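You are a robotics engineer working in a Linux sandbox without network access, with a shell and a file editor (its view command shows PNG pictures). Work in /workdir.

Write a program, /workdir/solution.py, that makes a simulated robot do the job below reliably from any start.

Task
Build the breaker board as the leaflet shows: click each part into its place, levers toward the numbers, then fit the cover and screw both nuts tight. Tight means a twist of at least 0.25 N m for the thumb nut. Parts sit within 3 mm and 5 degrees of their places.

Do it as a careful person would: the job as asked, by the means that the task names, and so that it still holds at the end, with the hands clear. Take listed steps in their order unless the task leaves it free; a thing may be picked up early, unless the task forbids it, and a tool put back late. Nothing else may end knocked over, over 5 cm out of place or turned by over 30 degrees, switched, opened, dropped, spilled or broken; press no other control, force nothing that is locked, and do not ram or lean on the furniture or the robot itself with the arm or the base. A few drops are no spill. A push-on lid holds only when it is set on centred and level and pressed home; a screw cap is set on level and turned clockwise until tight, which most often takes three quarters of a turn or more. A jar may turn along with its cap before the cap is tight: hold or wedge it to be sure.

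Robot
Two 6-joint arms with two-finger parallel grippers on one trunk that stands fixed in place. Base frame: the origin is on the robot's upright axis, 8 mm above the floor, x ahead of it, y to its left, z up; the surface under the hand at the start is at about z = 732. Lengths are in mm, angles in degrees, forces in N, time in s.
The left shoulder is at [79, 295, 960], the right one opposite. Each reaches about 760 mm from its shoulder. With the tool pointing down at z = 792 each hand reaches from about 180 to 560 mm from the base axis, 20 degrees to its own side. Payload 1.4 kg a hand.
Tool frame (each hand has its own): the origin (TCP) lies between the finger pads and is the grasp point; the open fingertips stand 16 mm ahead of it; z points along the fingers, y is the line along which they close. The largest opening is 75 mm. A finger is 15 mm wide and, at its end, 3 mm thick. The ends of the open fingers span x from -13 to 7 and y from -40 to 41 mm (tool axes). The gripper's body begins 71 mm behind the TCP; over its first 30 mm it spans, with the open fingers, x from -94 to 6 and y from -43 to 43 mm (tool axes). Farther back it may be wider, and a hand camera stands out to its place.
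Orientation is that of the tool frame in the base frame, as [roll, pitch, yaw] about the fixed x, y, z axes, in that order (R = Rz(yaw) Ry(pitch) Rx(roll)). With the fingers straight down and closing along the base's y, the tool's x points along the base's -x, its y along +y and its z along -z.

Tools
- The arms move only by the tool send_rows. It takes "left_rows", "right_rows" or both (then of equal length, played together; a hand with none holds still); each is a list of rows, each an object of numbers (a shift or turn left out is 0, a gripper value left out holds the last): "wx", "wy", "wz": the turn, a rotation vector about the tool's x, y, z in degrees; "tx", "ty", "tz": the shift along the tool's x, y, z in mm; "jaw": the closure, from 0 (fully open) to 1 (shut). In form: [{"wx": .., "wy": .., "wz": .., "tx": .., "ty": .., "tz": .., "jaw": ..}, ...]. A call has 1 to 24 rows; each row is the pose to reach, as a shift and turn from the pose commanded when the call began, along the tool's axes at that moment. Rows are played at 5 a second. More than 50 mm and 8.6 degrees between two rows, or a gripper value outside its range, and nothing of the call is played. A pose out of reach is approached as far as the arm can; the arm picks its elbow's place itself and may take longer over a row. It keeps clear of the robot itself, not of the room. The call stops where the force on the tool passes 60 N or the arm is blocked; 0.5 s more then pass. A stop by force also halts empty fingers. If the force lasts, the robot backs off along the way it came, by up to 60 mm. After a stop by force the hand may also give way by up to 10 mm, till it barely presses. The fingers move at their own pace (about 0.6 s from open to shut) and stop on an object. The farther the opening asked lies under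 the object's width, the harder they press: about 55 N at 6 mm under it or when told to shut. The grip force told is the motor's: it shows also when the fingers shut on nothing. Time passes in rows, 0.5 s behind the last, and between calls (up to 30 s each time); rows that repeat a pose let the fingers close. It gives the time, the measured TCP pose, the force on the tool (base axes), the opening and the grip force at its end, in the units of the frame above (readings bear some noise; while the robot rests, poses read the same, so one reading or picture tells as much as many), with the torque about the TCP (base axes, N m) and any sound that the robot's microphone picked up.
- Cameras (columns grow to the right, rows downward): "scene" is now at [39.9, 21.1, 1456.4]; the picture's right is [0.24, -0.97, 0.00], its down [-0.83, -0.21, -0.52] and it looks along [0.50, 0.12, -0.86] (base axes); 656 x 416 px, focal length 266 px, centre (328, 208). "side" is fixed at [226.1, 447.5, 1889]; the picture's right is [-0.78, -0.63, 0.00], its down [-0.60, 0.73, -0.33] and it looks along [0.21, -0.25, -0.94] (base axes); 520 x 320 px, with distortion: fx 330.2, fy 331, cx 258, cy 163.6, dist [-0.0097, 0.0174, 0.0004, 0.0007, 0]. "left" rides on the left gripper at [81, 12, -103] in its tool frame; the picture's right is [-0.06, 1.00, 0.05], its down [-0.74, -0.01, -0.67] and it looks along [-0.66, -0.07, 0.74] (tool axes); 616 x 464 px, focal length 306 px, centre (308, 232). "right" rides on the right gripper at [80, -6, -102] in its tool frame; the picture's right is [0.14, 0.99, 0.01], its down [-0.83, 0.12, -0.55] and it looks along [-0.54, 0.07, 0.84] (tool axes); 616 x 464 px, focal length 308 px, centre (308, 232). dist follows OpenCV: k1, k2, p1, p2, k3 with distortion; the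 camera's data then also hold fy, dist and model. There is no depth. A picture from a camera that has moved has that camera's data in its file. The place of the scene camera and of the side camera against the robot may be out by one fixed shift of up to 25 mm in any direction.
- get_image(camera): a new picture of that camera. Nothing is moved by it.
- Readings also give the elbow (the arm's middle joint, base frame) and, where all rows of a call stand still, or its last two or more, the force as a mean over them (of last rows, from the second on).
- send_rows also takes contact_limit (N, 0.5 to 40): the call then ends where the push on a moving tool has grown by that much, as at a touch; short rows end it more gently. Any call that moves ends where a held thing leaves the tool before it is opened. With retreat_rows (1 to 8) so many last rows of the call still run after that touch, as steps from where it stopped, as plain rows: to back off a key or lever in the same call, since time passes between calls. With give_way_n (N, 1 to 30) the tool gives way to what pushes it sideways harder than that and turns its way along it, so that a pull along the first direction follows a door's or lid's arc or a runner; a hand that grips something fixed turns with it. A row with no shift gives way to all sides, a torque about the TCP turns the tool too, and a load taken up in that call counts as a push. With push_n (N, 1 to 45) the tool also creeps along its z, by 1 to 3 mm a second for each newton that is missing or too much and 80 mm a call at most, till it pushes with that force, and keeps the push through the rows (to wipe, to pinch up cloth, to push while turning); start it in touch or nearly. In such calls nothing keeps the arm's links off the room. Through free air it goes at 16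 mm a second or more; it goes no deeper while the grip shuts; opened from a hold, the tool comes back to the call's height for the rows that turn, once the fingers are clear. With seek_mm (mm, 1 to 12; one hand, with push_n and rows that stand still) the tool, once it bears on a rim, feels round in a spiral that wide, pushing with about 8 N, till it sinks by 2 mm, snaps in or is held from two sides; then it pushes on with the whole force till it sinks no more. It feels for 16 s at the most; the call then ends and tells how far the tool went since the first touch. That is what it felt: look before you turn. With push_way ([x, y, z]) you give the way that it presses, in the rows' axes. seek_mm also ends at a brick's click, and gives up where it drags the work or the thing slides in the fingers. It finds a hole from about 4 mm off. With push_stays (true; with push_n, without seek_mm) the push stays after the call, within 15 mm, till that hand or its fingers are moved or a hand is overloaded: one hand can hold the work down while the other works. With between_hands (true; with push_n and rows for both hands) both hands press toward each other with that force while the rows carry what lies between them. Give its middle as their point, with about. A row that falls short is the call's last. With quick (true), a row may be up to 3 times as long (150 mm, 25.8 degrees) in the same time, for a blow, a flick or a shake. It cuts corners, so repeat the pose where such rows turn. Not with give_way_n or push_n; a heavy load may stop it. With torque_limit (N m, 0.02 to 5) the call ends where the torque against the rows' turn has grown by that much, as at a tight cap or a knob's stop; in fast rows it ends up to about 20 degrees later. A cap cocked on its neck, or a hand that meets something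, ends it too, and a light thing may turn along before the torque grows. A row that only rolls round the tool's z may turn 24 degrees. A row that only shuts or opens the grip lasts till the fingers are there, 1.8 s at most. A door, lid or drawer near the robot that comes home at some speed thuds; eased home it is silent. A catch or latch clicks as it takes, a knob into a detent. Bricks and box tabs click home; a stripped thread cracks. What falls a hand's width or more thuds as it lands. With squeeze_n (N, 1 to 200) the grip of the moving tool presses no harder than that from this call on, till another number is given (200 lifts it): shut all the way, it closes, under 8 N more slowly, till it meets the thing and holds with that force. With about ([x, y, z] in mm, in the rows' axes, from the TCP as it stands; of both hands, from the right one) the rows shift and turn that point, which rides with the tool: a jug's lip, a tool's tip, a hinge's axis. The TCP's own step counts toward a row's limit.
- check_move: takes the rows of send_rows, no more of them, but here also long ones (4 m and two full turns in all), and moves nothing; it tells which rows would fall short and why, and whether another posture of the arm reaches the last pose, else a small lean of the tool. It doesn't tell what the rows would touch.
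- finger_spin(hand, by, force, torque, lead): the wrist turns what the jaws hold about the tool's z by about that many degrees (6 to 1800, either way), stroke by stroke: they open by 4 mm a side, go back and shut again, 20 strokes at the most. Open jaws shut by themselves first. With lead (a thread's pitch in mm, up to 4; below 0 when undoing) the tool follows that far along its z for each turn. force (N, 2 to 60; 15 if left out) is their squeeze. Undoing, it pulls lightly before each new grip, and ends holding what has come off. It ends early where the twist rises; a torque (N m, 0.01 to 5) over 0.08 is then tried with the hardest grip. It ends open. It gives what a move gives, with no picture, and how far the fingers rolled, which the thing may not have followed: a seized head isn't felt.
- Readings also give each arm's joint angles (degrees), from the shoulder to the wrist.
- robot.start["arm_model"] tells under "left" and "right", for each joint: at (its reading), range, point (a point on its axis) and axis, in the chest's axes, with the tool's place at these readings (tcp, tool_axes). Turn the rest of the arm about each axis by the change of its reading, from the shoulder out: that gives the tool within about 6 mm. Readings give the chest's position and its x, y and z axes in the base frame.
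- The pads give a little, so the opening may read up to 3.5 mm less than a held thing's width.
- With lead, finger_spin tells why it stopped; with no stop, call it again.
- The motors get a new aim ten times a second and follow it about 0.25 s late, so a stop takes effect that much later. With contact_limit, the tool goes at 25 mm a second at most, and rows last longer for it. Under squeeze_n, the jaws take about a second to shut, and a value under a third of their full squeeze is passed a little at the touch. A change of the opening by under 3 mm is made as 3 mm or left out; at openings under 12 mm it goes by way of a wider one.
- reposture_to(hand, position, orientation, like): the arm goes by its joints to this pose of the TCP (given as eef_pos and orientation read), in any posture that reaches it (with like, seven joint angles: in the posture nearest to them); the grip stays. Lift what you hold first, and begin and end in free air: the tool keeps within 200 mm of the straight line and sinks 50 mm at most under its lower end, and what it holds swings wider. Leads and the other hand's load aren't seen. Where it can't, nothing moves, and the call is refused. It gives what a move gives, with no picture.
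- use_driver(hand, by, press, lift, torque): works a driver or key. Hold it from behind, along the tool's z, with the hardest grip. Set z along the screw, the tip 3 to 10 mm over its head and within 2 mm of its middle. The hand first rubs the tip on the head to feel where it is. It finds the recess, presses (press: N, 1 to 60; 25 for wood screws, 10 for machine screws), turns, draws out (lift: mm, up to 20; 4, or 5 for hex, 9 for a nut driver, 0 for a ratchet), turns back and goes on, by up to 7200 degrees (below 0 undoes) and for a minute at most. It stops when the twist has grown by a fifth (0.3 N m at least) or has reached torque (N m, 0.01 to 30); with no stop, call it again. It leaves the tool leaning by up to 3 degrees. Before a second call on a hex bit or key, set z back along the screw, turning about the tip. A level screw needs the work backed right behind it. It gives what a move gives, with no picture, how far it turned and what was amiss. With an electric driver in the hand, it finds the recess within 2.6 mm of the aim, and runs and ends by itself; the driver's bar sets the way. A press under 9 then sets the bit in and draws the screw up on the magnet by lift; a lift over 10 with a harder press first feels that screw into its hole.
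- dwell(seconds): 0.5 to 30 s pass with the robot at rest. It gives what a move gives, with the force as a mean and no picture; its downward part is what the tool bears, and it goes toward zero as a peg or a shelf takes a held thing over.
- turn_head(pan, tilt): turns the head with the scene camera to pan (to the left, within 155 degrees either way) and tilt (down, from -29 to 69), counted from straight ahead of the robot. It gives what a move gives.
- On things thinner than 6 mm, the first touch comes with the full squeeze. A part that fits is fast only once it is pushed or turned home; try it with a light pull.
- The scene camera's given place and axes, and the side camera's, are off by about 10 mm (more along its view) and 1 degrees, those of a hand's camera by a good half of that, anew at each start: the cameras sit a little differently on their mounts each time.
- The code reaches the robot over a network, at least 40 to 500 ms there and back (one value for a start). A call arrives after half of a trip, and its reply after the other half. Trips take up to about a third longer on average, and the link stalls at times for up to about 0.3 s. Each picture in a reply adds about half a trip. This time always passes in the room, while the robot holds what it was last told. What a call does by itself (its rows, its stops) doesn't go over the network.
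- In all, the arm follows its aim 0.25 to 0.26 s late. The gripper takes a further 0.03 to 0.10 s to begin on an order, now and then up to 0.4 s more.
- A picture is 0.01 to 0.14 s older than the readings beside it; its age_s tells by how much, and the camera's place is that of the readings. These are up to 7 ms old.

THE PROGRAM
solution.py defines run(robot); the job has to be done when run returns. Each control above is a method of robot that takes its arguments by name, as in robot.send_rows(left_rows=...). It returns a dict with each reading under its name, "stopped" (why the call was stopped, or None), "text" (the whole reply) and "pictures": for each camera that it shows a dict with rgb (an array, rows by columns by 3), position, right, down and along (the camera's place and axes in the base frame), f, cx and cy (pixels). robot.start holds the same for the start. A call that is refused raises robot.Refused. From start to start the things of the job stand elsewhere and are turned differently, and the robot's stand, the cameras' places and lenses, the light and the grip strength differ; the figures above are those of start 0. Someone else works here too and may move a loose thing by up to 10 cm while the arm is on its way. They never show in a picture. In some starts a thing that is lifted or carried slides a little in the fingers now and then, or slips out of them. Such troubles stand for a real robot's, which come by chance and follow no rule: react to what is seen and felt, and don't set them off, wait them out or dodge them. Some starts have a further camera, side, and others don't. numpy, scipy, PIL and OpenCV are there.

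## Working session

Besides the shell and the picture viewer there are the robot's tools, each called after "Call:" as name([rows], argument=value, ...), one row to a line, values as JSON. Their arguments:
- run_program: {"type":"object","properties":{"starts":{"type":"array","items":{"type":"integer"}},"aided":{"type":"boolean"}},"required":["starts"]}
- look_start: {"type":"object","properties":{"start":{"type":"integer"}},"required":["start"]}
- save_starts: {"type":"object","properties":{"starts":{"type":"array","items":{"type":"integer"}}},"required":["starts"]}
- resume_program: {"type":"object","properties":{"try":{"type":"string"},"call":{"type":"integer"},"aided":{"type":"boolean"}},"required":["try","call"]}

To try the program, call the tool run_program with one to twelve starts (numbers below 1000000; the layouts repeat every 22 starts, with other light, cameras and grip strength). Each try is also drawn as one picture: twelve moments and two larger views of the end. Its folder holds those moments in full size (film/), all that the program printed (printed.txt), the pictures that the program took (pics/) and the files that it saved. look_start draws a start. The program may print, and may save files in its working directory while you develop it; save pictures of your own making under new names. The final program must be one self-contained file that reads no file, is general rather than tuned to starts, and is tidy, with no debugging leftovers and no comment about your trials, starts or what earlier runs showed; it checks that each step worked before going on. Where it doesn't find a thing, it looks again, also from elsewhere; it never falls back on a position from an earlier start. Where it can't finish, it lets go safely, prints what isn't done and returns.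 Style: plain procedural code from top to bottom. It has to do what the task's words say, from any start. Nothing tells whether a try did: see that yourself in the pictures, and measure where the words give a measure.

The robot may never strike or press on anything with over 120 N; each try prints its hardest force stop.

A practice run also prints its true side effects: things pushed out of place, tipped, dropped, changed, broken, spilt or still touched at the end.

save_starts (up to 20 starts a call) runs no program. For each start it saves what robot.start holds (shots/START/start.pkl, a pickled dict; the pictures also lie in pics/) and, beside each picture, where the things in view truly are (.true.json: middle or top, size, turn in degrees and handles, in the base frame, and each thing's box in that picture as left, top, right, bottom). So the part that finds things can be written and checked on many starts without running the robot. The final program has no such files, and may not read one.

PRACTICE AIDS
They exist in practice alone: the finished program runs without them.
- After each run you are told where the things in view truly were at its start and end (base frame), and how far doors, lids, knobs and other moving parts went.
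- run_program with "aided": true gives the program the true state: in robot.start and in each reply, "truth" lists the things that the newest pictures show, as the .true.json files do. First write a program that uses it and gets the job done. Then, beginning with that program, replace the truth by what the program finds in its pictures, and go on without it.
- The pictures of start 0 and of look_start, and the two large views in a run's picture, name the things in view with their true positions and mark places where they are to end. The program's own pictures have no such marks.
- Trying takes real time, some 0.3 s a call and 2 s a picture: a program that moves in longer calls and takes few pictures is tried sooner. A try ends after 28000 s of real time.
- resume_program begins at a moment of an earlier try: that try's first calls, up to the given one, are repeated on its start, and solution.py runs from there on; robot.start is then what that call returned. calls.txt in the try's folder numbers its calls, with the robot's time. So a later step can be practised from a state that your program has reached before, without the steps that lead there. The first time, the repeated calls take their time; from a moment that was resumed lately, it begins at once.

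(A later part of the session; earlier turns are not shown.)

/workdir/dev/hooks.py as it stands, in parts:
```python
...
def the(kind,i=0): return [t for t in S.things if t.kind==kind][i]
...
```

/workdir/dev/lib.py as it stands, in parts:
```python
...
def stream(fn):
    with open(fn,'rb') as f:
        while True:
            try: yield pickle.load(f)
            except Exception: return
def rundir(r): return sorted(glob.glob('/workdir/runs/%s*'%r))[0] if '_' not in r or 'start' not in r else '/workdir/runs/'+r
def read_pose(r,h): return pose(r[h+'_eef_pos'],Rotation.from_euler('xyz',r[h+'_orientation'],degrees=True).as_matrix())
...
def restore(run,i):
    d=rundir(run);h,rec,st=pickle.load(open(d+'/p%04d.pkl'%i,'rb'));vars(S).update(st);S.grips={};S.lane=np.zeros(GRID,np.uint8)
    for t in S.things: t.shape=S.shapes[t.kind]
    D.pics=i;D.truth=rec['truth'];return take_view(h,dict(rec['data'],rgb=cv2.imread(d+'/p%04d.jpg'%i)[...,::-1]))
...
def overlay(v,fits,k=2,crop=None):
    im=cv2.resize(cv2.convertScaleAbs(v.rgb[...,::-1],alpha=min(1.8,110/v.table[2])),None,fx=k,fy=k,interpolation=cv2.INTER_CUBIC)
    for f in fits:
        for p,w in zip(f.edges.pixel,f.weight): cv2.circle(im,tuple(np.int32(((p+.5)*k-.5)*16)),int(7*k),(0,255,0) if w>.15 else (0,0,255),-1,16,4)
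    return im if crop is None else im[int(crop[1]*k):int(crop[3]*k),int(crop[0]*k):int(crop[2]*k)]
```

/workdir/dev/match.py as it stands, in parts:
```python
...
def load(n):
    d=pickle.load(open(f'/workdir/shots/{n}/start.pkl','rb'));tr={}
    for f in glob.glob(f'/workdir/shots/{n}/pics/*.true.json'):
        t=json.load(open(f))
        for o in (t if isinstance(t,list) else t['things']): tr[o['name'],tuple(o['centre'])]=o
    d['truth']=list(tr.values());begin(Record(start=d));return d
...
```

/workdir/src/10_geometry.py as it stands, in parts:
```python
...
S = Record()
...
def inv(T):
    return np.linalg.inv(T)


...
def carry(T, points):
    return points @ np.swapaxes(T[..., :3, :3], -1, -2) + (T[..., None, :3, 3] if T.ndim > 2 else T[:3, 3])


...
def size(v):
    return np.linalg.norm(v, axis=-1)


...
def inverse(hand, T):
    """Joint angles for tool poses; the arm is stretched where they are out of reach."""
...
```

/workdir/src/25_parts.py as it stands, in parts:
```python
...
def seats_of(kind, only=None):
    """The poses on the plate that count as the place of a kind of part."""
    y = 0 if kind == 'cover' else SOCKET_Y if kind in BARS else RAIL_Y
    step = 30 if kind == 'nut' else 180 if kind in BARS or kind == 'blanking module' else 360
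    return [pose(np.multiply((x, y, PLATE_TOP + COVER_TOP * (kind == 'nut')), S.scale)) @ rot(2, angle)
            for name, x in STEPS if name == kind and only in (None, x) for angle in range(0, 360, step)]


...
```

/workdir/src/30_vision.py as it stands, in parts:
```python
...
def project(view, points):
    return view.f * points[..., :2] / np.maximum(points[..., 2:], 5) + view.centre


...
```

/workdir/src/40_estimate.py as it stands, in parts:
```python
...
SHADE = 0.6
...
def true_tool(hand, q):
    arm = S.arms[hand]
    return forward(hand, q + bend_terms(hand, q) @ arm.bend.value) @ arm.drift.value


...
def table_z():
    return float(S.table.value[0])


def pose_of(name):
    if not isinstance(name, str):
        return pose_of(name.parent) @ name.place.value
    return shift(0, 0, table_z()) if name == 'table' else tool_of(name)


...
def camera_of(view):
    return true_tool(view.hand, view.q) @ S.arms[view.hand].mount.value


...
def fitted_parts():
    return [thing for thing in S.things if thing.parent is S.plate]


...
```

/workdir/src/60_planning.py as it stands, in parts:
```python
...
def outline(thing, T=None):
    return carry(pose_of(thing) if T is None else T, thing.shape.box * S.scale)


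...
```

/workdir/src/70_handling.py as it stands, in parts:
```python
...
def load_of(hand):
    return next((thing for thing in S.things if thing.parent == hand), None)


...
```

View /workdir/v/a.png

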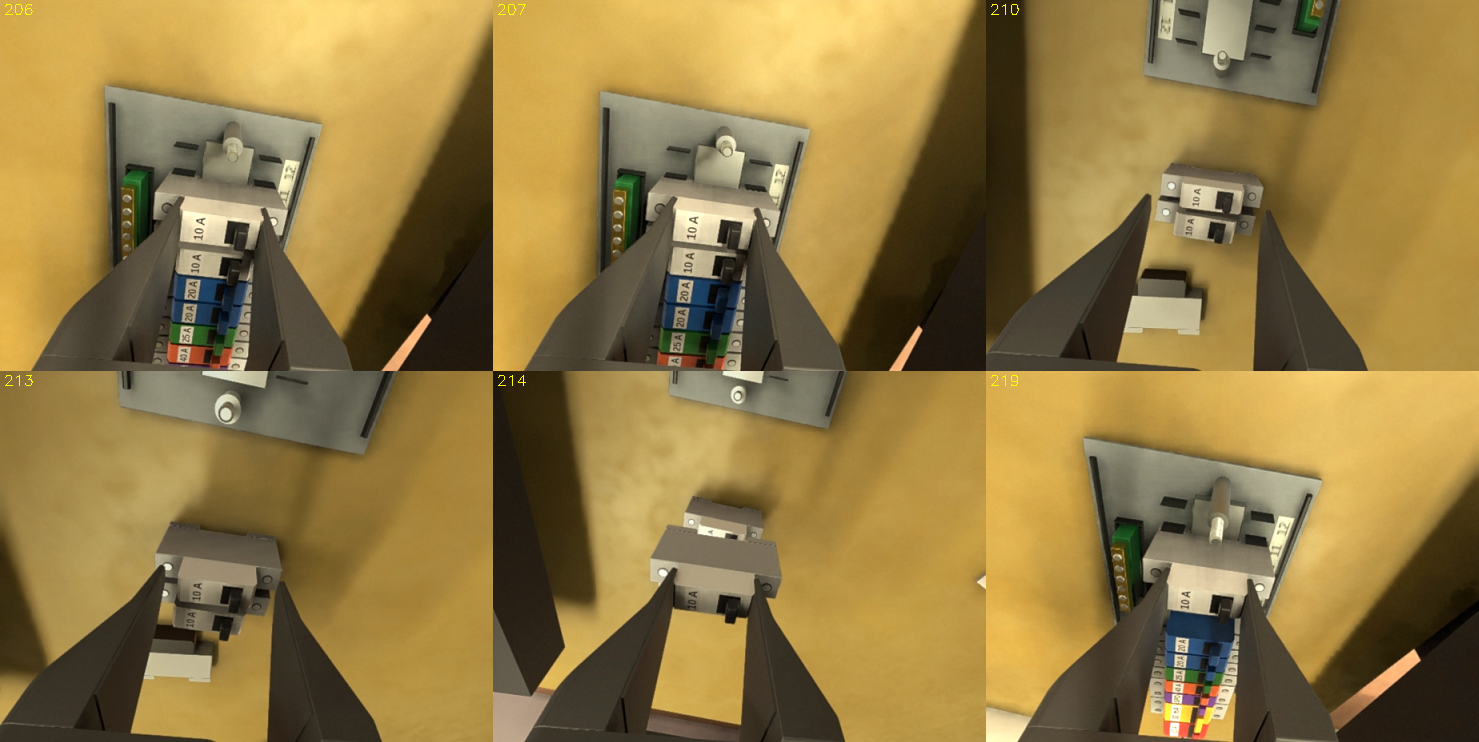

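```bash
cd /workdir && awk -F'[][ ]' '$2>=946 && $2<=1175' runs/027_start29/log.txt | grep -e ABOVE -e DOWN -e held -e round -e SEATED| cut -c1-130; cat src/25_parts.py | sed -n 1,98p | grep -n -i -A8 -e 'nut' | head -80
```

```text
[959 1374/1457]   round cover [-0.9  -0.43  0.96  1.11 -0.2   0.03]
[963 1379/1463]   held [ 1.52 -0.46 -1.38 -0.76 -0.07 -0.24]
[970 1389/1479]   ABOVE (0, 0) [ 1.54  1.51 19.81  0.23 -0.18 -0.01] [0.24 0.23]
[973 1393/1487]   DOWN cover left 0 [ 0.92  0.42 -0.73 -0.1  -0.26  0.03]
[977 1397/1496]   SEATED cover left [ 1.27  0.15 -1.38 -0.23 -0.3  -0.02] False
[991 1422/1517]   round nut [-2.24  1.21 -2.03  0.29 -0.1   0.02]
[995 1426/1522]   held [ 1.32  0.    1.76  0.3  -0.41 -0.13]
[1003 1438/1537]   ABOVE (0, 0) [ 1.66 -1.29 19.34  0.09 -0.09  0.27] [-0.29  0.12]
[1006 1442/1543]   DOWN nut right 0 [ 0.78  0.5  11.92  0.01 -0.12 -0.22]
[1013 1449/1552]   ABOVE (0, 0) [ 1.12 -1.6  17.12 -0.39 -0.28 -0.02] [-0.3   0.11]
[1016 1453/1557]   DOWN nut right 0 [ 0.46 -0.58 11.75  0.17  0.17 -0.09]
[1027 1464/1571]   ABOVE (-0.8, 0.8) [ 1.64 -2.83 18.63 -0.73 -0.27  0.15] [-0.3   0.12]
[1030 1467/1576]   DOWN nut right 0 [ 0.73 -1.19 11.63  0.07  0.16  0.04]
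[1037 1474/1586]   ABOVE (0.8, -0.8) [ 1.   -0.33 18.5   0.06 -0.06  0.13] [-0.29  0.11]
[1040 1478/1591]   DOWN nut right 0 [-0.01  1.26 12.04  0.1   0.05 -0.08]
[1045 1483/1597]   ABOVE (-0.8, -0.8) [ 3.38 -1.93 20.57 -0.31 -0.76 -0.13] [-0.29  0.11]
[1048 1486/1603]   DOWN nut right 0 [ 2.33  0.19 12.13  0.44 -0.3  -0.06]
[1054 1492/1612]   ABOVE (0.8, 0.8) [ 0.56 -1.8  19.09 -0.37  0.21  0.02] [-0.28  0.11]
[1057 1496/1617]   DOWN nut right 0 [-0.54  0.59 11.83  0.72  0.18  0.03]
[1086 1535/1657]   round nut [-3.8  -0.17 -2.02 -0.1  -0.29  0.03]
[1090 1540/1662]   held [ 1.55  0.02  2.   -0.07  0.28  0.03]
[1098 1551/1678]   ABOVE (0, 0) [ 0.73 -0.98 17.72 -0.07  0.58  0.15] [-0.27  0.11]
[1101 1554/1683]   DOWN nut right 0 [ 0.04  0.29 12.18 -0.1  -0.37 -0.26]
[1114 1567/1700]   ABOVE (0, 0) [ 1.51 -2.   17.74 -0.32 -0.65 -0.  ] [-0.29  0.11]
[1117 1570/1706]   DOWN nut right 0 [ 0.99  0.36 11.65  0.32 -0.38 -0.03]
[1127 1580/1719]   ABOVE (-0.8, 0.8) [ 1.06 -2.5  17.9  -0.5  -0.45  0.26] [-0.29  0.11]
[1130 1584/1725]   DOWN nut right 0 [ 0.13 -0.93 11.64 -0.   -0.12 -0.07]
[1138 1592/1736]   ABOVE (0.8, -0.8) [ 0.91  0.33 17.51  0.14 -0.53  0.13] [-0.29  0.11]
[1141 1596/1741]   DOWN nut right 0 [ 0.35  1.8  11.64  0.86 -0.2  -0.34]
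[1150 1605/1753]   ABOVE (-0.8, -0.8) [ 2.15 -1.15 18.05 -0.02 -0.62  0.25] [-0.29  0.11]
[1153 1608/1758]   DOWN nut right 0 [-0.06  1.62 11.43  0.62 -0.22 -0.23]
[1166 1622/1776]   ABOVE (0.8, 0.8) [ 0.53 -2.11 18.47 -0.87 -0.73  0.02] [-0.29  0.11]
[1169 1626/1781]   DOWN nut right 0 [-0.35 -0.25 11.31 -0.12 -0.14 -0.3 ]
4:NOSE_TOP, BAR_TOP, STUD_TOP, NUT_TOP = 64.3, 27.9, 71.0, 15.0
5:NUT_WIDTH, THREAD, PITCH = 23.4, 6.0, 0.9
6-MODULES = {'main switch': ('red', 18.7), 'earth leakage unit': ('yellow', 18.7), 'surge arrester': ('purple', 8.8),
7-           'stove breaker': ('orange', 8.8), 'geyser breaker': ('green', 8.8), 'plug breaker': ('blue', 8.8),
8-           'light breaker': ('white', 8.8), 'blanking module': ('black', 8.8)}
9-BARS = {'neutral bar': 'blue', 'earth bar': 'green'}
10-STEPS = (('neutral bar', -SOCKET_X), ('earth bar', SOCKET_X), ('main switch', -100), ('earth leakage unit', -60),
11-         ('surge arrester', -30), ('stove breaker', -10), ('geyser breaker', 10), ('plug breaker', 30), ('plug breaker', 50),
12:         ('light breaker', 70), ('light breaker', 90), ('blanking module', 110), ('cover', 0), ('nut', -STUD_X), ('nut', STUD_X))
13-
14-
15-def seats_of(kind, only=None):
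16-    """The poses on the plate that count as the place of a kind of part."""
17-    y = 0 if kind == 'cover' else SOCKET_Y if kind in BARS else RAIL_Y
18:    step = 30 if kind == 'nut' else 180 if kind in BARS or kind == 'blanking module' else 360
19:    return [pose(np.multiply((x, y, PLATE_TOP + COVER_TOP * (kind == 'nut')), S.scale)) @ rot(2, angle)
20-            for name, x in STEPS if name == kind and only in (None, x) for angle in range(0, 360, step)]
21-
22-
23-def plate_solids():
24-    top = PLATE_TOP - 0.2
25-    solids = [('slate', -150, 150, -75, 75, 2, top, 0), ('white', -120.2, 120.2, -65.6, -54.4, top, top + 0.1, 0),
26-              ('steel', -126.2, 126.2, RAIL_Y - 17.4, RAIL_Y + 17.4, top, 15.2, 1.6)]
27-    for k in (-1, 1):
--
71:    shapes['nut'] = make_shape([(paint, -r, r, -r, r, low, high, ROUND) for paint, r, low, high in (
72:        ('brass', 13.2, 4, 13.4), ('brass top', 11.6, 14.8, 14.9), ('hole', 3.3, 14.9, NUT_TOP), ('brass', 8, 0, 4))])
73-    return shapes
74-
75-
76-def finger_shape(gap):
77-    """The open fingers' outline as the hand's own camera sees it."""
78-    lines = (((7, 2.9, 16), (7, 7.7, -10.9), (0, 1, 0), 10), ((7, 7.7, -10.9), (7, 15.6, -30), (0, 1, 0), 14),
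79-             ((7, 0.05, 16), (-5.8, 0.05, 16), (0, -1, 1), 4), ((-5.8, 0.05, 16), (-36.8, 1.35, -20), (0, -1, 0), 16),
80-             ((7, 0.05, 16), (7, 2.9, 16), (0, 0, 1), 3))
```

```bash
cd /workdir && awk -F'[][ ]' '$2>=995 && $2<=1017' runs/027_start29/log.txt | grep -e 'nut' -e 'plate' -e cover| cut -c1-110 | head -30; grep -e 'DOWN nut' -e 'ABOVE' -e 'thread' -e 'ON' runs/025_start2/log.txt | tail -12 | cut -c1-120; sed -n 1,4p src/25_parts.py; sed -n 27,36p src/25_parts.py
```

```text
[995 1426/1522]     fit 260 nut OK m0.85 n34 s0.4 [ 0.8 -1.   0.4 -1.  -0.   0. ]
[998 1434/1531]     fit 261 nut OK m0.95 n34 s0.1 [ 0.2 -0.  -0.1  0.4  0.1  0. ]
[998 1434/1531]     fit 261 plate OK m0.69 n15 s1.8 [-2.3 -0.8  1.3 -0.   0.2  0. ]
[998 1434/1531]     fit 261 cover OK m0.97 n104 s5.2 [ 2.4  0.1 -0.3 -0.1  0.4 -0.1]
[1001 1437/1535]     fit 262 nut OK m0.90 n34 s0.0 [ 0.1 -0.  -0.1  0.1 -0.1  0. ]
[1001 1437/1535]     fit 262 plate OK m0.82 n12 s0.2 [-0.2 -0.3  0.2  0.   0.   0. ]
[1001 1437/1535]     fit 262 cover OK m0.99 n107 s2.1 [ 0.4 -1.1 -0.3 -0.1  0.2  0. ]
[1003 1438/1537]     fit 263 nut OK m0.94 n34 s0.0 [ 0.2 -0.1 -0.1 -0.  -0.   0. ]
[1003 1438/1537]     fit 263 plate no m0.56 n13 s3.2 [-0.8 -0.4  0.6 -0.   0.2  0.1]
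[1003 1438/1537]     fit 263 cover OK m0.96 n110 s2.1 [-0.6  0.3  0.5  0.1  0.1  0. ]
[1006 1442/1543]     fit 264 nut OK m0.94 n33 s0.1 [ 0.3 -0.2 -0.1 -0.  -0.2 -0. ]
[1006 1442/1543]     fit 264 plate None
[1006 1442/1543]     fit 264 cover OK m0.98 n110 s0.3 [ 0.4  0.  -0.2 -0.   0.1  0.1]
[1006 1442/1543]   DOWN nut right 0 [ 0.78  0.5  11.92  0.01 -0.12 -0.22]
[1009 1445/1547]     fit 265 nut OK m0.90 n34 s0.0 [ 0.1 -0.  -0.  -0.  -0.1  0. ]
[1009 1445/1547]     fit 265 plate OK m0.73 n12 s0.7 [ 0.5  0.3 -0.4 -0.  -0.1 -0.1]
[1009 1445/1547]     fit 265 cover OK m0.96 n111 s9.3 [-0.8 -0.   1.5  0.1  0.2 -0.1]
[1013 1449/1552]     fit 266 nut OK m0.94 n34 s0.0 [ 0.1 -0.1 -0.   0.  -0.1 -0. ]
[1013 1449/1552]     fit 266 plate no m0.68 n10 s2.5 [-0.9 -0.6  0.8 -0.   0.1  0.1]
[1013 1449/1552]     fit 266 cover OK m0.97 n109 s1.3 [-0.5 -0.1  0.3 -0.   0.2  0. ]
[1016 1453/1557]     fit 267 nut OK m0.89 n32 s0.1 [ 0.2 -0.2 -0.1 -0.1 -0.1  0. ]
[1016 1453/1557]     fit 267 plate None
[1016 1453/1557]     fit 267 cover OK m0.98 n110 s19.2 [ 1.5 -0.7 -2.5 -0.2 -0.2  0. ]
[1016 1453/1557]   DOWN nut right 0 [ 0.46 -0.58 11.75  0.17  0.17 -0.09]
[1504 2412/2562]   ABOVE 0 [-2.1   4.24 16.34  0.22  0.42 -0.04] [-0.41  0.41  1.  ]
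[1565 2513/2664]   ABOVE 0 [ 2.54  2.25 17.57  0.23  0.45  0.04] [0.35 0.26 1.  ]
[1586 2540/2706]   ABOVE 1 [ 3.46  3.17 19.29  0.43 -0.06  0.06] [0.35 0.27 1.  ]
[1595 2551/2723]   ABOVE 2 [ 1.7   2.36 17.    0.23 -0.07 -0.31] [0.34 0.26 1.  ]
[1608 2569/2752]   ABOVE 3 [ 2.69  3.68 19.3   0.1   0.25  0.2 ] [0.33 0.25 1.  ]
[1680 2691/2881]   ABOVE 0 [ 3.9   2.71 25.66  0.78 -1.15 -0.05] [0.27 0.3  1.  ]
[1719 2752/2955]   ABOVE 0 [ 0.67  2.7  20.75 -0.37 -0.56 -0.01] [0.13 0.43 1.  ]
[1721 2754/2960]   DOWN nut left 0 0 [-0.2  -0.99 10.41 -2.09 -0.13 -0.  ]
[1723 2756/2965]   NUT ON [ 0.18  0.07  3.33 -0.94 -0.34  0.  ]
[1849 3050/3484]   ABOVE 0 [ 1.56  0.47 19.21 -0.37 -0.53 -0.3 ] [0.26 0.17 1.  ]
[1851 3052/3489]   DOWN nut left 0 0 [-0.01 -0.94  8.69 -1.07  0.31 -0.32]
[1853 3054/3495]   NUT ON [ 0.34 -0.36  5.49 -0.8   0.16 -0.32]
# ---------------------------------------------------------------- the kit, at its usual size

RAIL_Y, PLATE_TOP, STUD_X, SOCKET_X, SOCKET_Y, COVER_TOP = -12.0, 7.8, 136.0, 60.0, 50.0, 49.7
NOSE_TOP, BAR_TOP, STUD_TOP, NUT_TOP = 64.3, 27.9, 71.0, 15.0
    for k in (-1, 1):
        solids += [('black', x - 0.5, x + 0.5, RAIL_Y + 22 * k, RAIL_Y + 38 * k, top, 18.7, 0)
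                   for x in (-120, -80, *range(-40, 121, 20))]
        solids += [('black', -140, 140, 67.9 * k, 71.2 * k, top, 9.5, 0), ('black', -140, 140, 67.8 * k, 68.4 * k, 9.5, 13.4, 0)]
        solids += [('steel', k * STUD_X - r, k * STUD_X + r, RAIL_Y - r, RAIL_Y + r, low, high, ROUND)
                   for r, low, high in ((5.5, top, 54.6), (2.1, 54.6, STUD_TOP))]
        x, y = k * SOCKET_X, SOCKET_Y
        for j in (-1, 1):
            for out, low, high in ((0, top, 11.1), (2.25, 11.1, 13.4)):
                solids += [('black', x - 35.5 - out, x + 35.5 + out, y + j * (6.45 + out), y + j * 9.3, low, high, 0),
```

```bash
cd /workdir && python3 dev/show.py 027_start29 2 3 180,130,440,400 261 263 264 raw 2>/dev/null; python3 dev/show.py 027_start29 2 3 180,130,440,400 261 263 264
```

```text
(no output)
```

View /workdir/v/a.png

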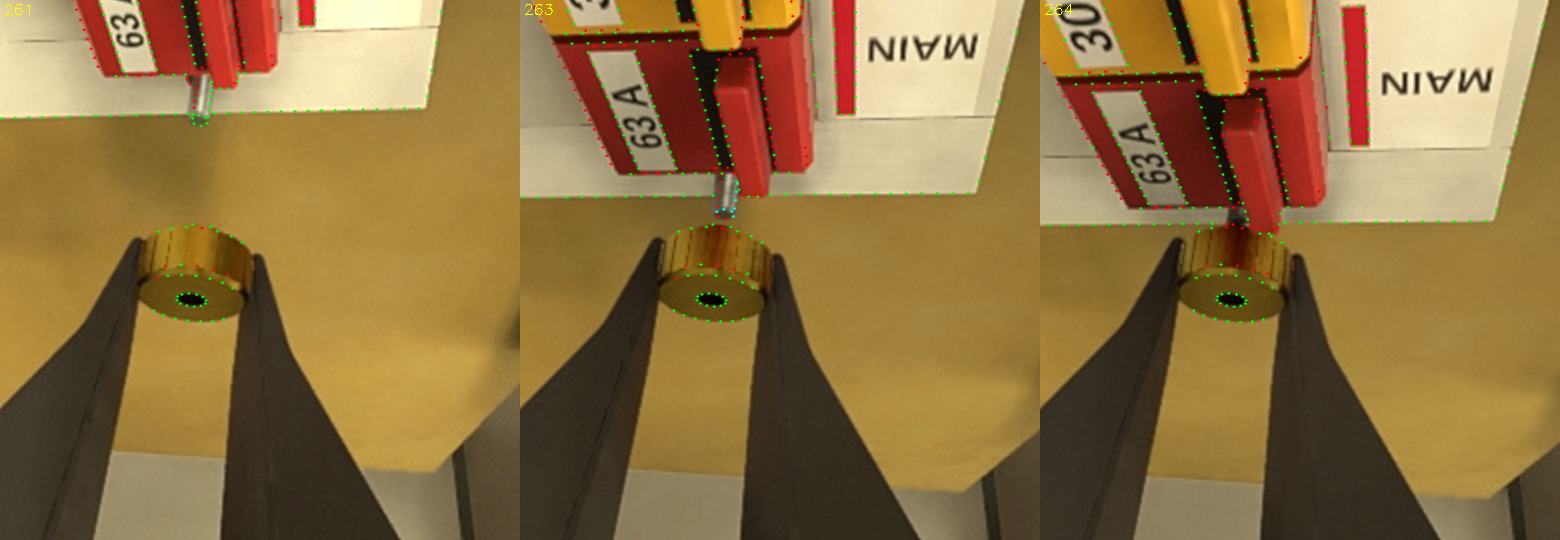

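```bash
cd /workdir && cat dev/lib.py && cat > /tmp/t.py <<'E'
exec(open('/workdir/dev/lib.py').read())
d=rundir('027_start29')
for i in (263,264,267,270,271,272,273,274,275,276,277):
    cam,rec,st=pickle.load(open(d+'/p%04d.pkl'%i,'rb'))
    print(i,[ (t['name'][-6:],t['centre'],t['size'],t['yaw'],t['tilt']) for t in rec['truth'] if any(k in t['name'] for k in('nut','plate','cover'))] if i<265 else [ (t['name'][-6:],t['centre'],t['yaw']) for t in rec['truth'] if any(k in t['name'] for k in('nut','plate','cover'))])
E
python3 /tmp/t.py; grep 'pinch nut' runs/027_start29/log.txt runs/027_start32/log.txt runs/025_start2/log.txt
```

```text
import glob,pickle,sys,os
os.environ['OMP_NUM_THREADS']=os.environ['OPENBLAS_NUM_THREADS']='1'
for f in sorted(glob.glob('/workdir/src/*.py'))+['/workdir/dev/hooks.py']: exec(compile(open(f).read(),f,'exec'))
def log(*a): print(*a)
def stream(fn):
    with open(fn,'rb') as f:
        while True:
            try: yield pickle.load(f)
            except Exception: return
def rundir(r): return sorted(glob.glob('/workdir/runs/%s*'%r))[0] if '_' not in r or 'start' not in r else '/workdir/runs/'+r
def read_pose(r,h): return pose(r[h+'_eef_pos'],Rotation.from_euler('xyz',r[h+'_orientation'],degrees=True).as_matrix())
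S.shapes=make_shapes()
def restore(run,i):
    d=rundir(run);h,rec,st=pickle.load(open(d+'/p%04d.pkl'%i,'rb'));vars(S).update(st);S.grips={};S.lane=np.zeros(GRID,np.uint8)
    for t in S.things: t.shape=S.shapes[t.kind]
    D.pics=i;D.truth=rec['truth'];return take_view(h,dict(rec['data'],rgb=cv2.imread(d+'/p%04d.jpg'%i)[...,::-1]))
FITS=[]
def note_fit(view,thing,fit,found):
    if fit is None: print('  fit',D.pics,thing.kind,None);return
    print('  fit',D.pics,thing.kind,'OK' if found else 'no','m%.2f n%d s%.1f'%(fit.match,fit.count,fit.strain),np.round(twist(inv(seen_from(view,thing)[0])@fit.T),1));FITS.append(fit)
def overlay(v,fits,k=2,crop=None):
    im=cv2.resize(cv2.convertScaleAbs(v.rgb[...,::-1],alpha=min(1.8,110/v.table[2])),None,fx=k,fy=k,interpolation=cv2.INTER_CUBIC)
    for f in fits:
        for p,w in zip(f.edges.pixel,f.weight): cv2.circle(im,tuple(np.int32(((p+.5)*k-.5)*16)),int(7*k),(0,255,0) if w>.15 else (0,0,255),-1,16,4)
    return im if crop is None else im[int(crop[1]*k):int(crop[3]*k),int(crop[0]*k):int(crop[2]*k)]
263 [(' plate', [333.0, 5.0, 776.0], [277.0, 139.0, 66.0], -89.0, 0), (' cover', [333.0, 4.0, 780.0], [277.0, 139.0, 63.0], -89.0, 0), ('mb nut', [320.0, 130.0, 823.0], [23.0, 22.0, 14.0], -124.0, 0), ('mb nut', [611.0, 187.0, 750.0], [23.0, 22.0, 14.0], -104.0, 0)]
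264 [(' plate', [333.0, 5.0, 776.0], [277.0, 139.0, 66.0], -89.0, 0), (' cover', [333.0, 4.0, 780.0], [277.0, 139.0, 63.0], -89.0, 0), ('mb nut', [319.0, 128.0, 816.0], [23.0, 22.0, 14.0], -125.0, 0), ('mb nut', [611.0, 187.0, 750.0], [23.0, 22.0, 14.0], -104.0, 0)]
267 [(' plate', [333.0, 5.0, 776.0], -89.0), (' cover', [333.0, 4.0, 780.0], -89.0), ('mb nut', [319.0, 128.0, 816.0], -125.0), ('mb nut', [611.0, 187.0, 750.0], -104.0)]
270 [(' plate', [333.0, 5.0, 776.0], -89.0), (' cover', [333.0, 4.0, 780.0], -89.0), ('mb nut', [321.0, 130.0, 822.0], -125.0), ('mb nut', [611.0, 187.0, 750.0], -104.0)]
271 [(' plate', [333.0, 5.0, 776.0], -89.0), (' cover', [333.0, 4.0, 780.0], -89.0), ('mb nut', [320.0, 129.0, 816.0], -125.0), ('mb nut', [611.0, 187.0, 750.0], -104.0)]
272 [(' plate', [333.0, 5.0, 776.0], -89.0), (' cover', [333.0, 4.0, 780.0], -89.0), ('mb nut', [319.0, 128.0, 822.0], -125.0), ('mb nut', [611.0, 187.0, 750.0], -104.0)]
273 [(' plate', [333.0, 5.0, 776.0], -89.0), (' cover', [333.0, 4.0, 780.0], -89.0), ('mb nut', [319.0, 129.0, 822.0], -125.0), ('mb nut', [611.0, 187.0, 750.0], -104.0)]
274 [(' plate', [333.0, 5.0, 776.0], -89.0), (' cover', [333.0, 4.0, 780.0], -89.0), ('mb nut', [318.0, 127.0, 816.0], -125.0), ('mb nut', [611.0, 187.0, 750.0], -104.0)]
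275 [(' plate', [333.0, 5.0, 776.0], -89.0), (' cover', [333.0, 4.0, 780.0], -89.0), ('mb nut', [318.0, 127.0, 823.0], -125.0), ('mb nut', [611.0, 187.0, 750.0], -104.0)]
276 [(' plate', [333.0, 5.0, 776.0], -89.0), (' cover', [333.0, 4.0, 780.0], -89.0), ('mb nut', [319.0, 131.0, 824.0], -125.0), ('mb nut', [611.0, 187.0, 750.0], -104.0)]
277 [(' plate', [333.0, 5.0, 776.0], -89.0), (' cover', [333.0, 4.0, 780.0], -89.0), ('mb nut', [318.0, 129.0, 816.0], -125.0), ('mb nut', [611.0, 187.0, 750.0], -104.0)]
runs/027_start29/log.txt:[992 1423/1518]   pinch nut 21.733842110366396 22.1
runs/027_start29/log.txt:[1087 1536/1658]   pinch nut 21.733842110366396 21.7
runs/027_start29/log.txt:[1199 1667/1825]   pinch nut 21.733842110366396 21.1
runs/027_start29/log.txt:[1334 1822/2027]   pinch nut 21.733842110366396 0.0
runs/027_start29/log.txt:[1358 1854/2056]   pinch nut 21.733842110366396 22.3
runs/027_start32/log.txt:[60 140/138]   pinch nut 23.62803401839035 23.9
runs/027_start32/log.txt:[111 228/226]   pinch nut 23.62803401839035 23.0
runs/025_start2/log.txt:[103 243/240]   pinch nut 23.95154507927846 24.0
runs/025_start2/log.txt:[185 384/371]   pinch nut 23.95154507927846 24.6
runs/025_start2/log.txt:[1703 2727/2922]   pinch nut 23.95154507927846 24.2
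runs/025_start2/log.txt:[1829 3020/3440]   pinch nut 23.95154507927846 23.9
```

```bash
cd /workdir && grep -i -h 'seek' runs/026_start*/log.txt | cut -c1-420 | head -8; ls dev; cat src/40_estimate.py | sed -n 150,258p
```

```text
[311 464/477] SEEK 18.599999999999966 right joints allow a turn about the tool's z of: [170.0, -60.0] | the right tool went since the first touch: [2.1, 2.1, -1.0]
[423 602/627] SEEK 18.5 right joints allow a turn about the tool's z of: [170.0, -70.0] | the right tool went since the first touch: [-6.7, 2.8, -2.0]
[472 658/694] SEEK 7.800000000000068 right joints allow a turn about the tool's z of: [170.0, -70.0] | the right tool went since the first touch: [-0.9, 1.2, -10.5] | heard: snap | stopped in row 2 (right hand): it sank and bears again, or is held from two sides; the commanded pose is now the measured one
[601 826/863] SEEK 18.600000000000023 right joints allow a turn about the tool's z of: [170.0, -70.0] | the right tool went since the first touch: [-3.6, 1.6, -2.0]
[644 886/935] SEEK 18.699999999999932 right joints allow a turn about the tool's z of: [170.0, -70.0] | the right tool went since the first touch: [0.9, -0.4, 0.0]
[943 1236/1342] SEEK 18.59999999999991 right joints allow a turn about the tool's z of: [170.0, -70.0] | the right tool went since the first touch: [-1.4, 1.5, -1.4]
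[1094 1430/1553] SEEK 18.899999999999864 right joints allow a turn about the tool's z of: [170.0, -70.0] | the right tool went since the first touch: [0.3, -2.2, -0.6]
[223 353/335] SEEK 18.599999999999966 right joints allow a turn about the tool's z of: [150.0, -90.0] | the right tool went since the first touch: [0.7, -1.7, 0.6]
P.json
armerr.py
base0.py
bench.py
build.py
det.py
dims.py
e1.py
e2.py
e3.py
e30.py
e4.py
e5.py
e6.py
e7.py
fing.py
full.py
hooks.py
layouts.json
lg.sh
lib.py
maps.py
match.py
mont.py
off0.py
par.py
pl.sh
plan.py
res.sh
s2.sh
show.py
sm.py
sub.py
surv.py
tm.py
tr.py


def add_thing(kind):
    thing = Record(number=len(S.things), kind=kind, shape=S.shapes[kind], parent=None, tried=0.0,
                   place=add_unknown(np.eye(4), np.ones(6)))
    S.things.append(thing)
    return thing


def known_things():
    return [thing for thing in S.things if (S.plate if thing.parent is S.plate else thing).parent is not None]


def fitted_parts():
    return [thing for thing in S.things if thing.parent is S.plate]


# ---------------------------------------------------------------- looking

def take_view(hand, picture=None):
    arm = S.arms[hand]
    picture = picture or S.robot.get_image(camera=hand)['pictures'][hand]
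    body = np.median(picture['rgb'][-24:, 150:450].reshape(-1, 3), 0) + 1.0
    arm.casts.append(body / body.mean())
    view = make_view(picture, np.median(arm.casts[:12], 0))
    view.hand, view.q, view.fits = hand, arm.q, []
    mask_grippers(view)
    learn_table(view, view.free)
    return view


def mask_grippers(view):
    for hand in HANDS:
        T = inv(camera_of(view)) @ tool_of(hand)
        for hull in gripper_hulls(S.arms[hand].gap):
            points = carry(T, hull)
            if points[:, 2].min() > 5:
                fill(view.free, project(view, points), 0)
    margin = int(np.clip(5 + 8 * np.sqrt(S.doubt[(S.arms[view.hand].mount.at[0],) * 2]), 5, 35)) | 1
    view.free = cv2.erode(view.free, np.ones((margin, margin)))


def learn_mount(view):
    """Finds how the camera truly sits, by the hand's own open fingers."""
    bare = Record(**{**vars(view), 'free': np.ones_like(view.free)})
    frame, shape = seen_from(view, view.hand), finger_shape(S.arms[view.hand].gap)
    shape.edges[:, :3] /= S.scale
    fit = fit_shape(bare, shape, frame[0], doubt_of(frame) + 4 * FIT_FLOOR, good=0.9)
    if fit is not None and fit.match > 0.7:
        view.fits.append((view.hand, fit))
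        learn_fit(frame, fit, 0.5)


def in_sight(view, T, shape):
    points = carry(T, np.r_[shape.box, [shape.middle]] * S.scale)
    return ((points[:, 2] > 30) & (np.abs(project(view, points) - view.centre) < view.centre).all(1)).any()


def well_in_sight(view, thing):
    T = inv(camera_of(view)) @ pose_of(thing)
    shown = visible_edges(view, thing.shape, T, hiding(view, thing, T))
    return len(shown.rows) > 0.8 * len(facing_edges(thing.shape, inv(T)[:3, 3] / S.scale)[0])


def things_in_sight(view):
    back = inv(camera_of(view))
    placed = [(thing, back @ pose_of(thing)) for thing in known_things()]
    return [(thing, T) for thing, T in placed if thing.kind in ('plate', 'cover') or in_sight(view, T, thing.shape)]


def hiding(view, thing, T):
    """Shapes and poses of the other things that may stand before one at the pose T in the camera's frame."""
    def cone(shape, place):
        middle = carry(place, shape.middle * S.scale)
        return unit(middle), np.arcsin(min(1, S.scale * size(shape.box[0] - shape.middle) / size(middle)))
    way, width = cone(thing.shape, T)
    cones = [(other.shape, place, *cone(other.shape, place)) for other, place in things_in_sight(view) if other is not thing]
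    return [(shape, place) for shape, place, to, half in cones if np.arccos(min(1, to @ way)) < width + half]


def match_thing(view, thing):
    frame = seen_from(view, thing)
    return fit_shape(view, thing.shape, frame[0], 2 * doubt_of(frame) + 9 * FIT_FLOOR, hiding(view, thing, frame[0]))


def convincing(fit):
    return fit is not None and fit.count > 12 and fit.match > 0.43 + 2 / fit.count + 0.008 * fit.strain and fit.strain < 30


def track(view, thing):
    """Refines the estimate by a thing that is where it was thought to be; tells whether it is (None: too little shows)."""
    fit = match_thing(view, thing)
    note_fit(view, thing, fit, convincing(fit))  #DEV
    if not convincing(fit):
        return None if fit is None or fit.count < 30 else False
    learn_fit(seen_from(view, thing), fit, 0.4)
    return True


def look(hand, wanted=(), landmarks=2):
    """Takes a picture and refines the estimate by the wanted things and by a few more."""
    view = take_view(hand)
    view.table = np.multiply(view.table, [1, 1, SHADE])
    near = sorted(things_in_sight(view), key=lambda item: size(item[1][:3, 3]) - 150 * (item[0].kind == 'plate'))
    for thing, _ in near[:landmarks + 3]:
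        if landmarks and thing.kind != 'nut' and thing.parent not in HANDS and thing not in wanted:
            landmarks -= bool(track(view, thing))
    view.found = [thing for thing in wanted if track(view, thing)]
    return view
```

```bash
cd /workdir && cat > /tmp/t.py <<'E'
exec(open('/workdir/dev/lib.py').read())
ims=[]
for i in (261,263,266,273):
    v=restore('027_start29',i);v.table=np.multiply(v.table,[1,1,SHADE])
    nut=load_of('right');C=inv(camera_of(v));P=pose_of(S.plate)
    print(i,'scale',S.scale,'nut in plate',(inv(P)@pose_of(nut))[:3,3]-np.array([-136,-12,57.5])*S.scale,'cam in plate',(inv(P)@camera_of(v))[:3,3])
    print('   ',[(t.kind[:4],(t.place.value[:3,3]-min(seats_of(t.kind),key=lambda s:size((s-t.place.value)[:3,3]))[:3,3]).round(1)) for t in fitted_parts() if t.kind[:4] in('cove','main','eart')])
    k=5;im=overlay(v,[],k)
    for T,pts,c in((P,[(-136,-12,71),(-136,-12,57.5)],(0,0,255)),(pose_of(nut),[(0,0,15),(0,0,0)],(0,255,0))):
        for p in project(v,carry(C@T,np.array(pts)*S.scale)): cv2.drawMarker(im,tuple(np.int32((p+.5)*k-.5)),c,0,14,1)
    ims.append(im[150*k:310*k,235*k:325*k])
cv2.imwrite('/workdir/v/a.png',np.hstack(ims))
E
python3 /tmp/t.py
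```

```text
261 scale 0.9288026365899973 nut in plate [-1.27 -4.32 50.99] cam in plate [ -4.31 -43.6  180.7 ]
    [('main', array([ 0.1,  0. , -0. ])), ('eart', array([-0.2, -0.3,  0.1])), ('eart', array([ 0.3, -0.2, -0.2])), ('cove', array([ 0.,  0., -0.]))]
263 scale 0.9288117958215177 nut in plate [-2.46  0.44 20.1 ] cam in plate [ -5.03 -40.01 148.86]
    [('main', array([-0. , -0.1,  0.1])), ('eart', array([-0.2, -0.2,  0.2])), ('eart', array([ 0.3, -0.2, -0.2])), ('cove', array([ 0.9,  0.1, -0.4]))]
266 scale 0.9286421305232714 nut in plate [-1.98  0.75 17.97] cam in plate [ -4.08 -40.88 145.9 ]
    [('main', array([-0.3, -0.1,  0.4])), ('eart', array([-0.5, -0.4,  0.5])), ('eart', array([ 0.3, -0.2, -0.1])), ('cove', array([ 0.6,  0.3, -0.4]))]
273 scale 0.9286136972971035 nut in plate [-0.97 -0.05 18.55] cam in plate [ -3.58 -41.25 148.06]
    [('main', array([-0.5, -0.2,  0.4])), ('eart', array([-0.8, -0.6,  0.6])), ('eart', array([ 0.3, -0.2, -0.1])), ('cove', array([ 0.5,  0.4, -0.4]))]
```

View /workdir/v/a.png

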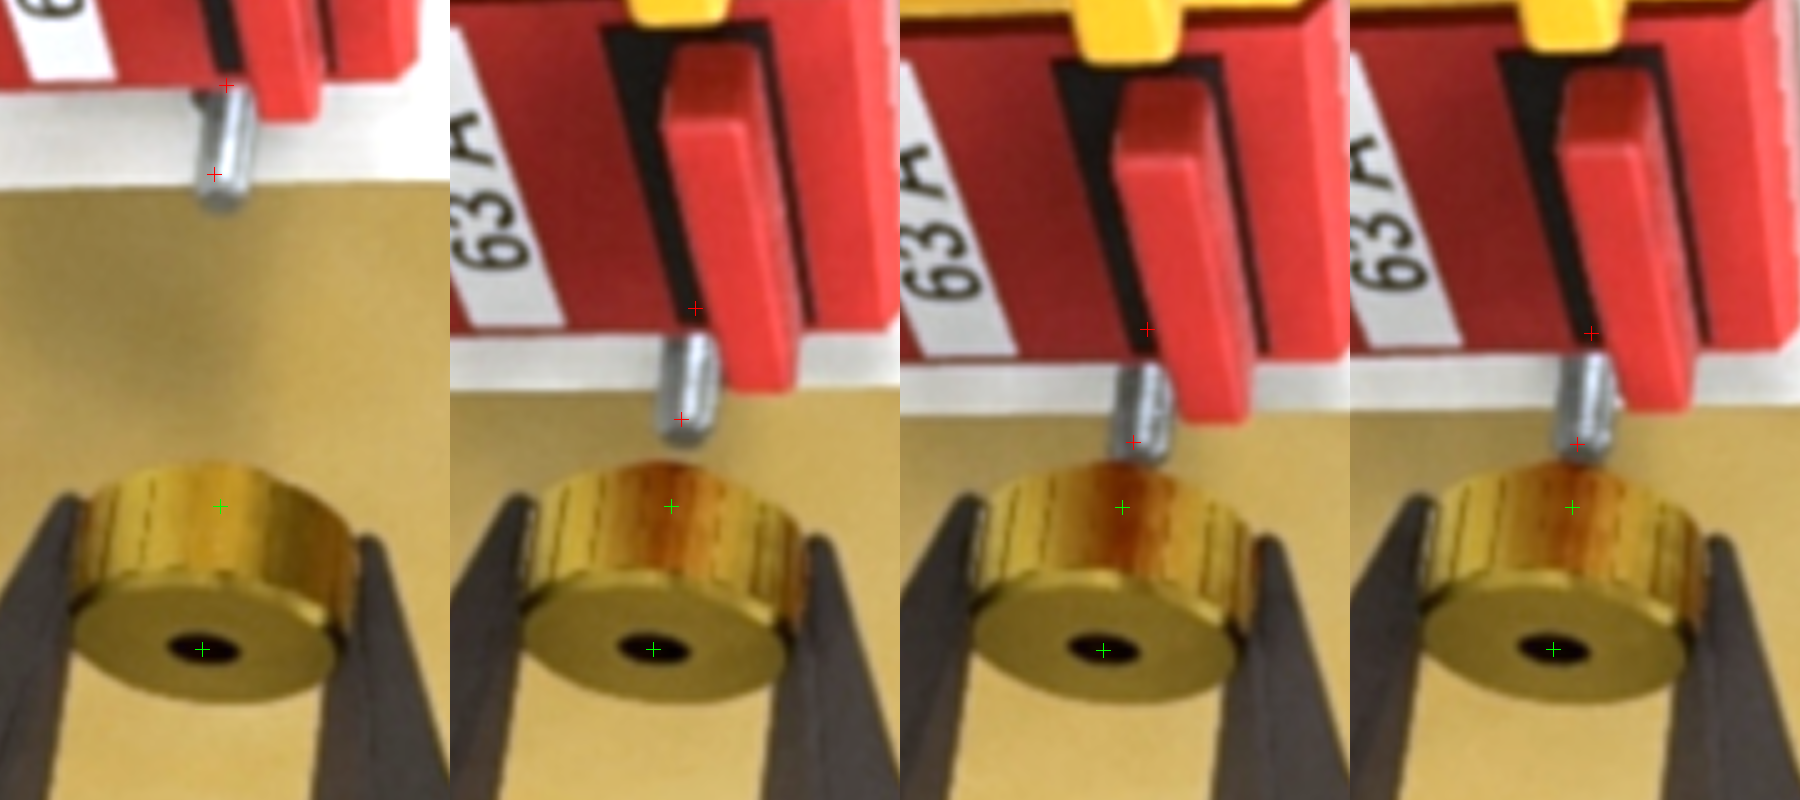

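```bash
cd /workdir && awk -F'[][ ]' '$2>=247 && $2<=262' runs/027_start32/log.txt | grep -v stepped | grep -e 'earth bar' -e settle -e PLAN -e CUT| cut -c1-130; python3 - <<'E'
import json,glob,numpy as np
r=[];n=[]
for i in range(22):
    f=sorted(glob.glob(f'/workdir/shots/{i}/pics/*scene*.true.json'))[0];t=json.load(open(f));t=t if isinstance(t,list) else t.get('things',t)
    p=[x for x in t if 'plate' in x['name']][0];s=(p['size'][0]+p['size'][1])/450;r.append(p['size'][2]/s)
    n+=[np.array(x['size'])/s for x in t if 'nut' in x['name']]
print(np.mean(r),np.std(r),np.mean(n,0))
E
```

```text
[247 453/460] CHECKPOINT earth bar 60.0
[247 453/461] PLAN earb~r49:21 q[  -7   70  -24   -1   18 -105] at[ 735 -377] to[-113.   41.    0.]
[249 458/465]     fit 75 earth bar OK m0.91 n129 s0.5 [-1.6 -0.  -3.4  0.1 -0.7 -0. ]
[251 461/468]     fit 76 earth bar OK m0.90 n129 s0.1 [-0.   0.2  0.1 -0.1 -0.1  0.1]
[253 464/470]     fit 77 earth bar OK m0.88 n98 s0.4 [-0.3  0.5 -0.2 -0.1  0.   0.2]
[253 464/470]   settle [ 2.5  0.4 -0.4 -0.   0.1  0. ] [-0.06  0.06 -0.15 -0.08  0.18 -0.01]
[254 465/471]   settle [ 0.2 -0.6 -0.7 -0.1  0.5 -0.2] [-0.06  0.23 -0.38  0.16  0.06  0.02]
[260 479/482]     fit 78 earth bar no m0.00 n129 s0.0 [-0.4 -0.   0.9 -0.   0.  -0. ]
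[260 479/482] SETBACK the earth bar isn't where it was
71.09898131846737 0.235811027519557 [25.12814567 23.69672366 14.92011753]
```

```bash
cd /workdir && python3 dev/show.py 027_start32 0.7 4 raw 76 77 78 79; cat > /tmp/t.py <<'E'
exec(open('/workdir/dev/lib.py').read())
v=restore('027_start32',77);d=rundir('027_start32')
bar=the('earth bar');print(pose_of(bar).round(2),outline(bar)[:,2].max()-table_z())
for c in stream(d+'/calls.pkl'):
    if 252<=c['n']<=259 or 430<=c['n']<=438:
        r=c['reply'];q=inverse('right',read_pose(r,'right'));T=true_tool('right',q)
        print(c['n'],len(c['args'].get('right_rows',[])),carry(T,np.array([0,0,16.]))-[0,0,table_z()],r['right_wrist_force'],(inverse('right',c['aim']['right'])-q).round(1))
for i in (77,78,79,80,81):
    cam,rec,st=pickle.load(open(d+'/p%04d.pkl'%i,'rb'))
    print(i,[ (t['centre'],t['yaw'],t['tilt']) for t in rec['truth'] if 'earth bar' in t['name']])
E
python3 /tmp/t.py
```

```text
[[  -0.49    0.     -0.87  751.66]
 [  -0.87    0.      0.49 -384.5 ]
 [   0.      1.      0.    736.72]
 [   0.      0.      0.      1.  ]] 11.491906590090139
252 7 [ 738.8  -369.86   28.36] [-9.5, 0.9, 4.1] [-0.  -3.3 -1.1  3.7 -1.2  0.8]
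254 3 [ 743.11 -368.63   29.74] [-13.3, 2.2, 4.2] [ 0.1  1.1  0.2 -1.8 -0.6  1.3]
255 8 [ 738.83 -367.94   15.24] [-7.6, 1.7, 4.5] [-0.1  0.9 -1.8  1.7  0.9 -0.7]
256 3 [ 738.1  -368.06   14.3 ] [-0.5, -0.2, 2.5] [-0.   2.4 -0.5 -0.2 -0.  -0. ]
257 22 [ 618.6  -331.25    2.67] [8.3, -2.7, -1.8] [ -3.5  20.8 -43.9  28.5   3.3  -2.9]
258 7 [ 621.47 -333.37   49.48] [5.6, -0.4, -4.3] [ 0.9  7.4  2.  -2.4  0.1  1.2]
259 6 [ 624.23 -333.33  132.13] [0.1, 0.4, -3.8] [  0.    9.6   4.2 -12.8   0.2   0.1]
430 8 [ 751.55 -381.41   31.41] [-14.6, -0.3, 3.1] [ 0.2 -3.1  0.8  3.4 -0.1  0.4]
432 3 [ 756.99 -377.84   30.67] [-5.8, 0.5, 2.5] [ 0.6  1.3 -0.9  0.  -3.2  1.8]
433 7 [ 754.07 -377.89   18.22] [-9.1, 0.2, 4.3] [-0.   0.5  0.  -0.9  1.  -0.8]
434 3 [ 753.53 -376.79   17.89] [1.6, -0.3, 2.3] [-0.2  2.3 -0.3 -0.2 -0.1 -0. ]
435 24 [ 605.72 -373.77    5.78] [8.2, 0.6, -1.4] [  0.5  29.9 -62.   36.1  -0.7   1.3]
436 7 [ 576.08 -373.47    5.59] [7.3, -1.1, -2.1] [-0.6  3.3 -6.7  9.3  0.5  0.6]
437 6 [ 578.43 -373.63   51.21] [4.4, 0.4, -3.9] [-0.8  7.5  1.8 -2.9  0.7  0.4]
438 6 [ 580.13 -372.81  131.48] [-1.3, 0.0, -3.8] [ -0.1  10.    3.9 -13.   -0.3   0. ]
77 [([738.0, -383.0, 739.0], -120.0, 90)]
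78 [([746.0, -387.0, 739.0], -120.0, 90)]
79 [([746.0, -387.0, 739.0], -120.0, 90)]
80 [([746.0, -387.0, 739.0], -120.0, 90)]
81 [([746.0, -387.0, 739.0], -120.0, 90)]
```

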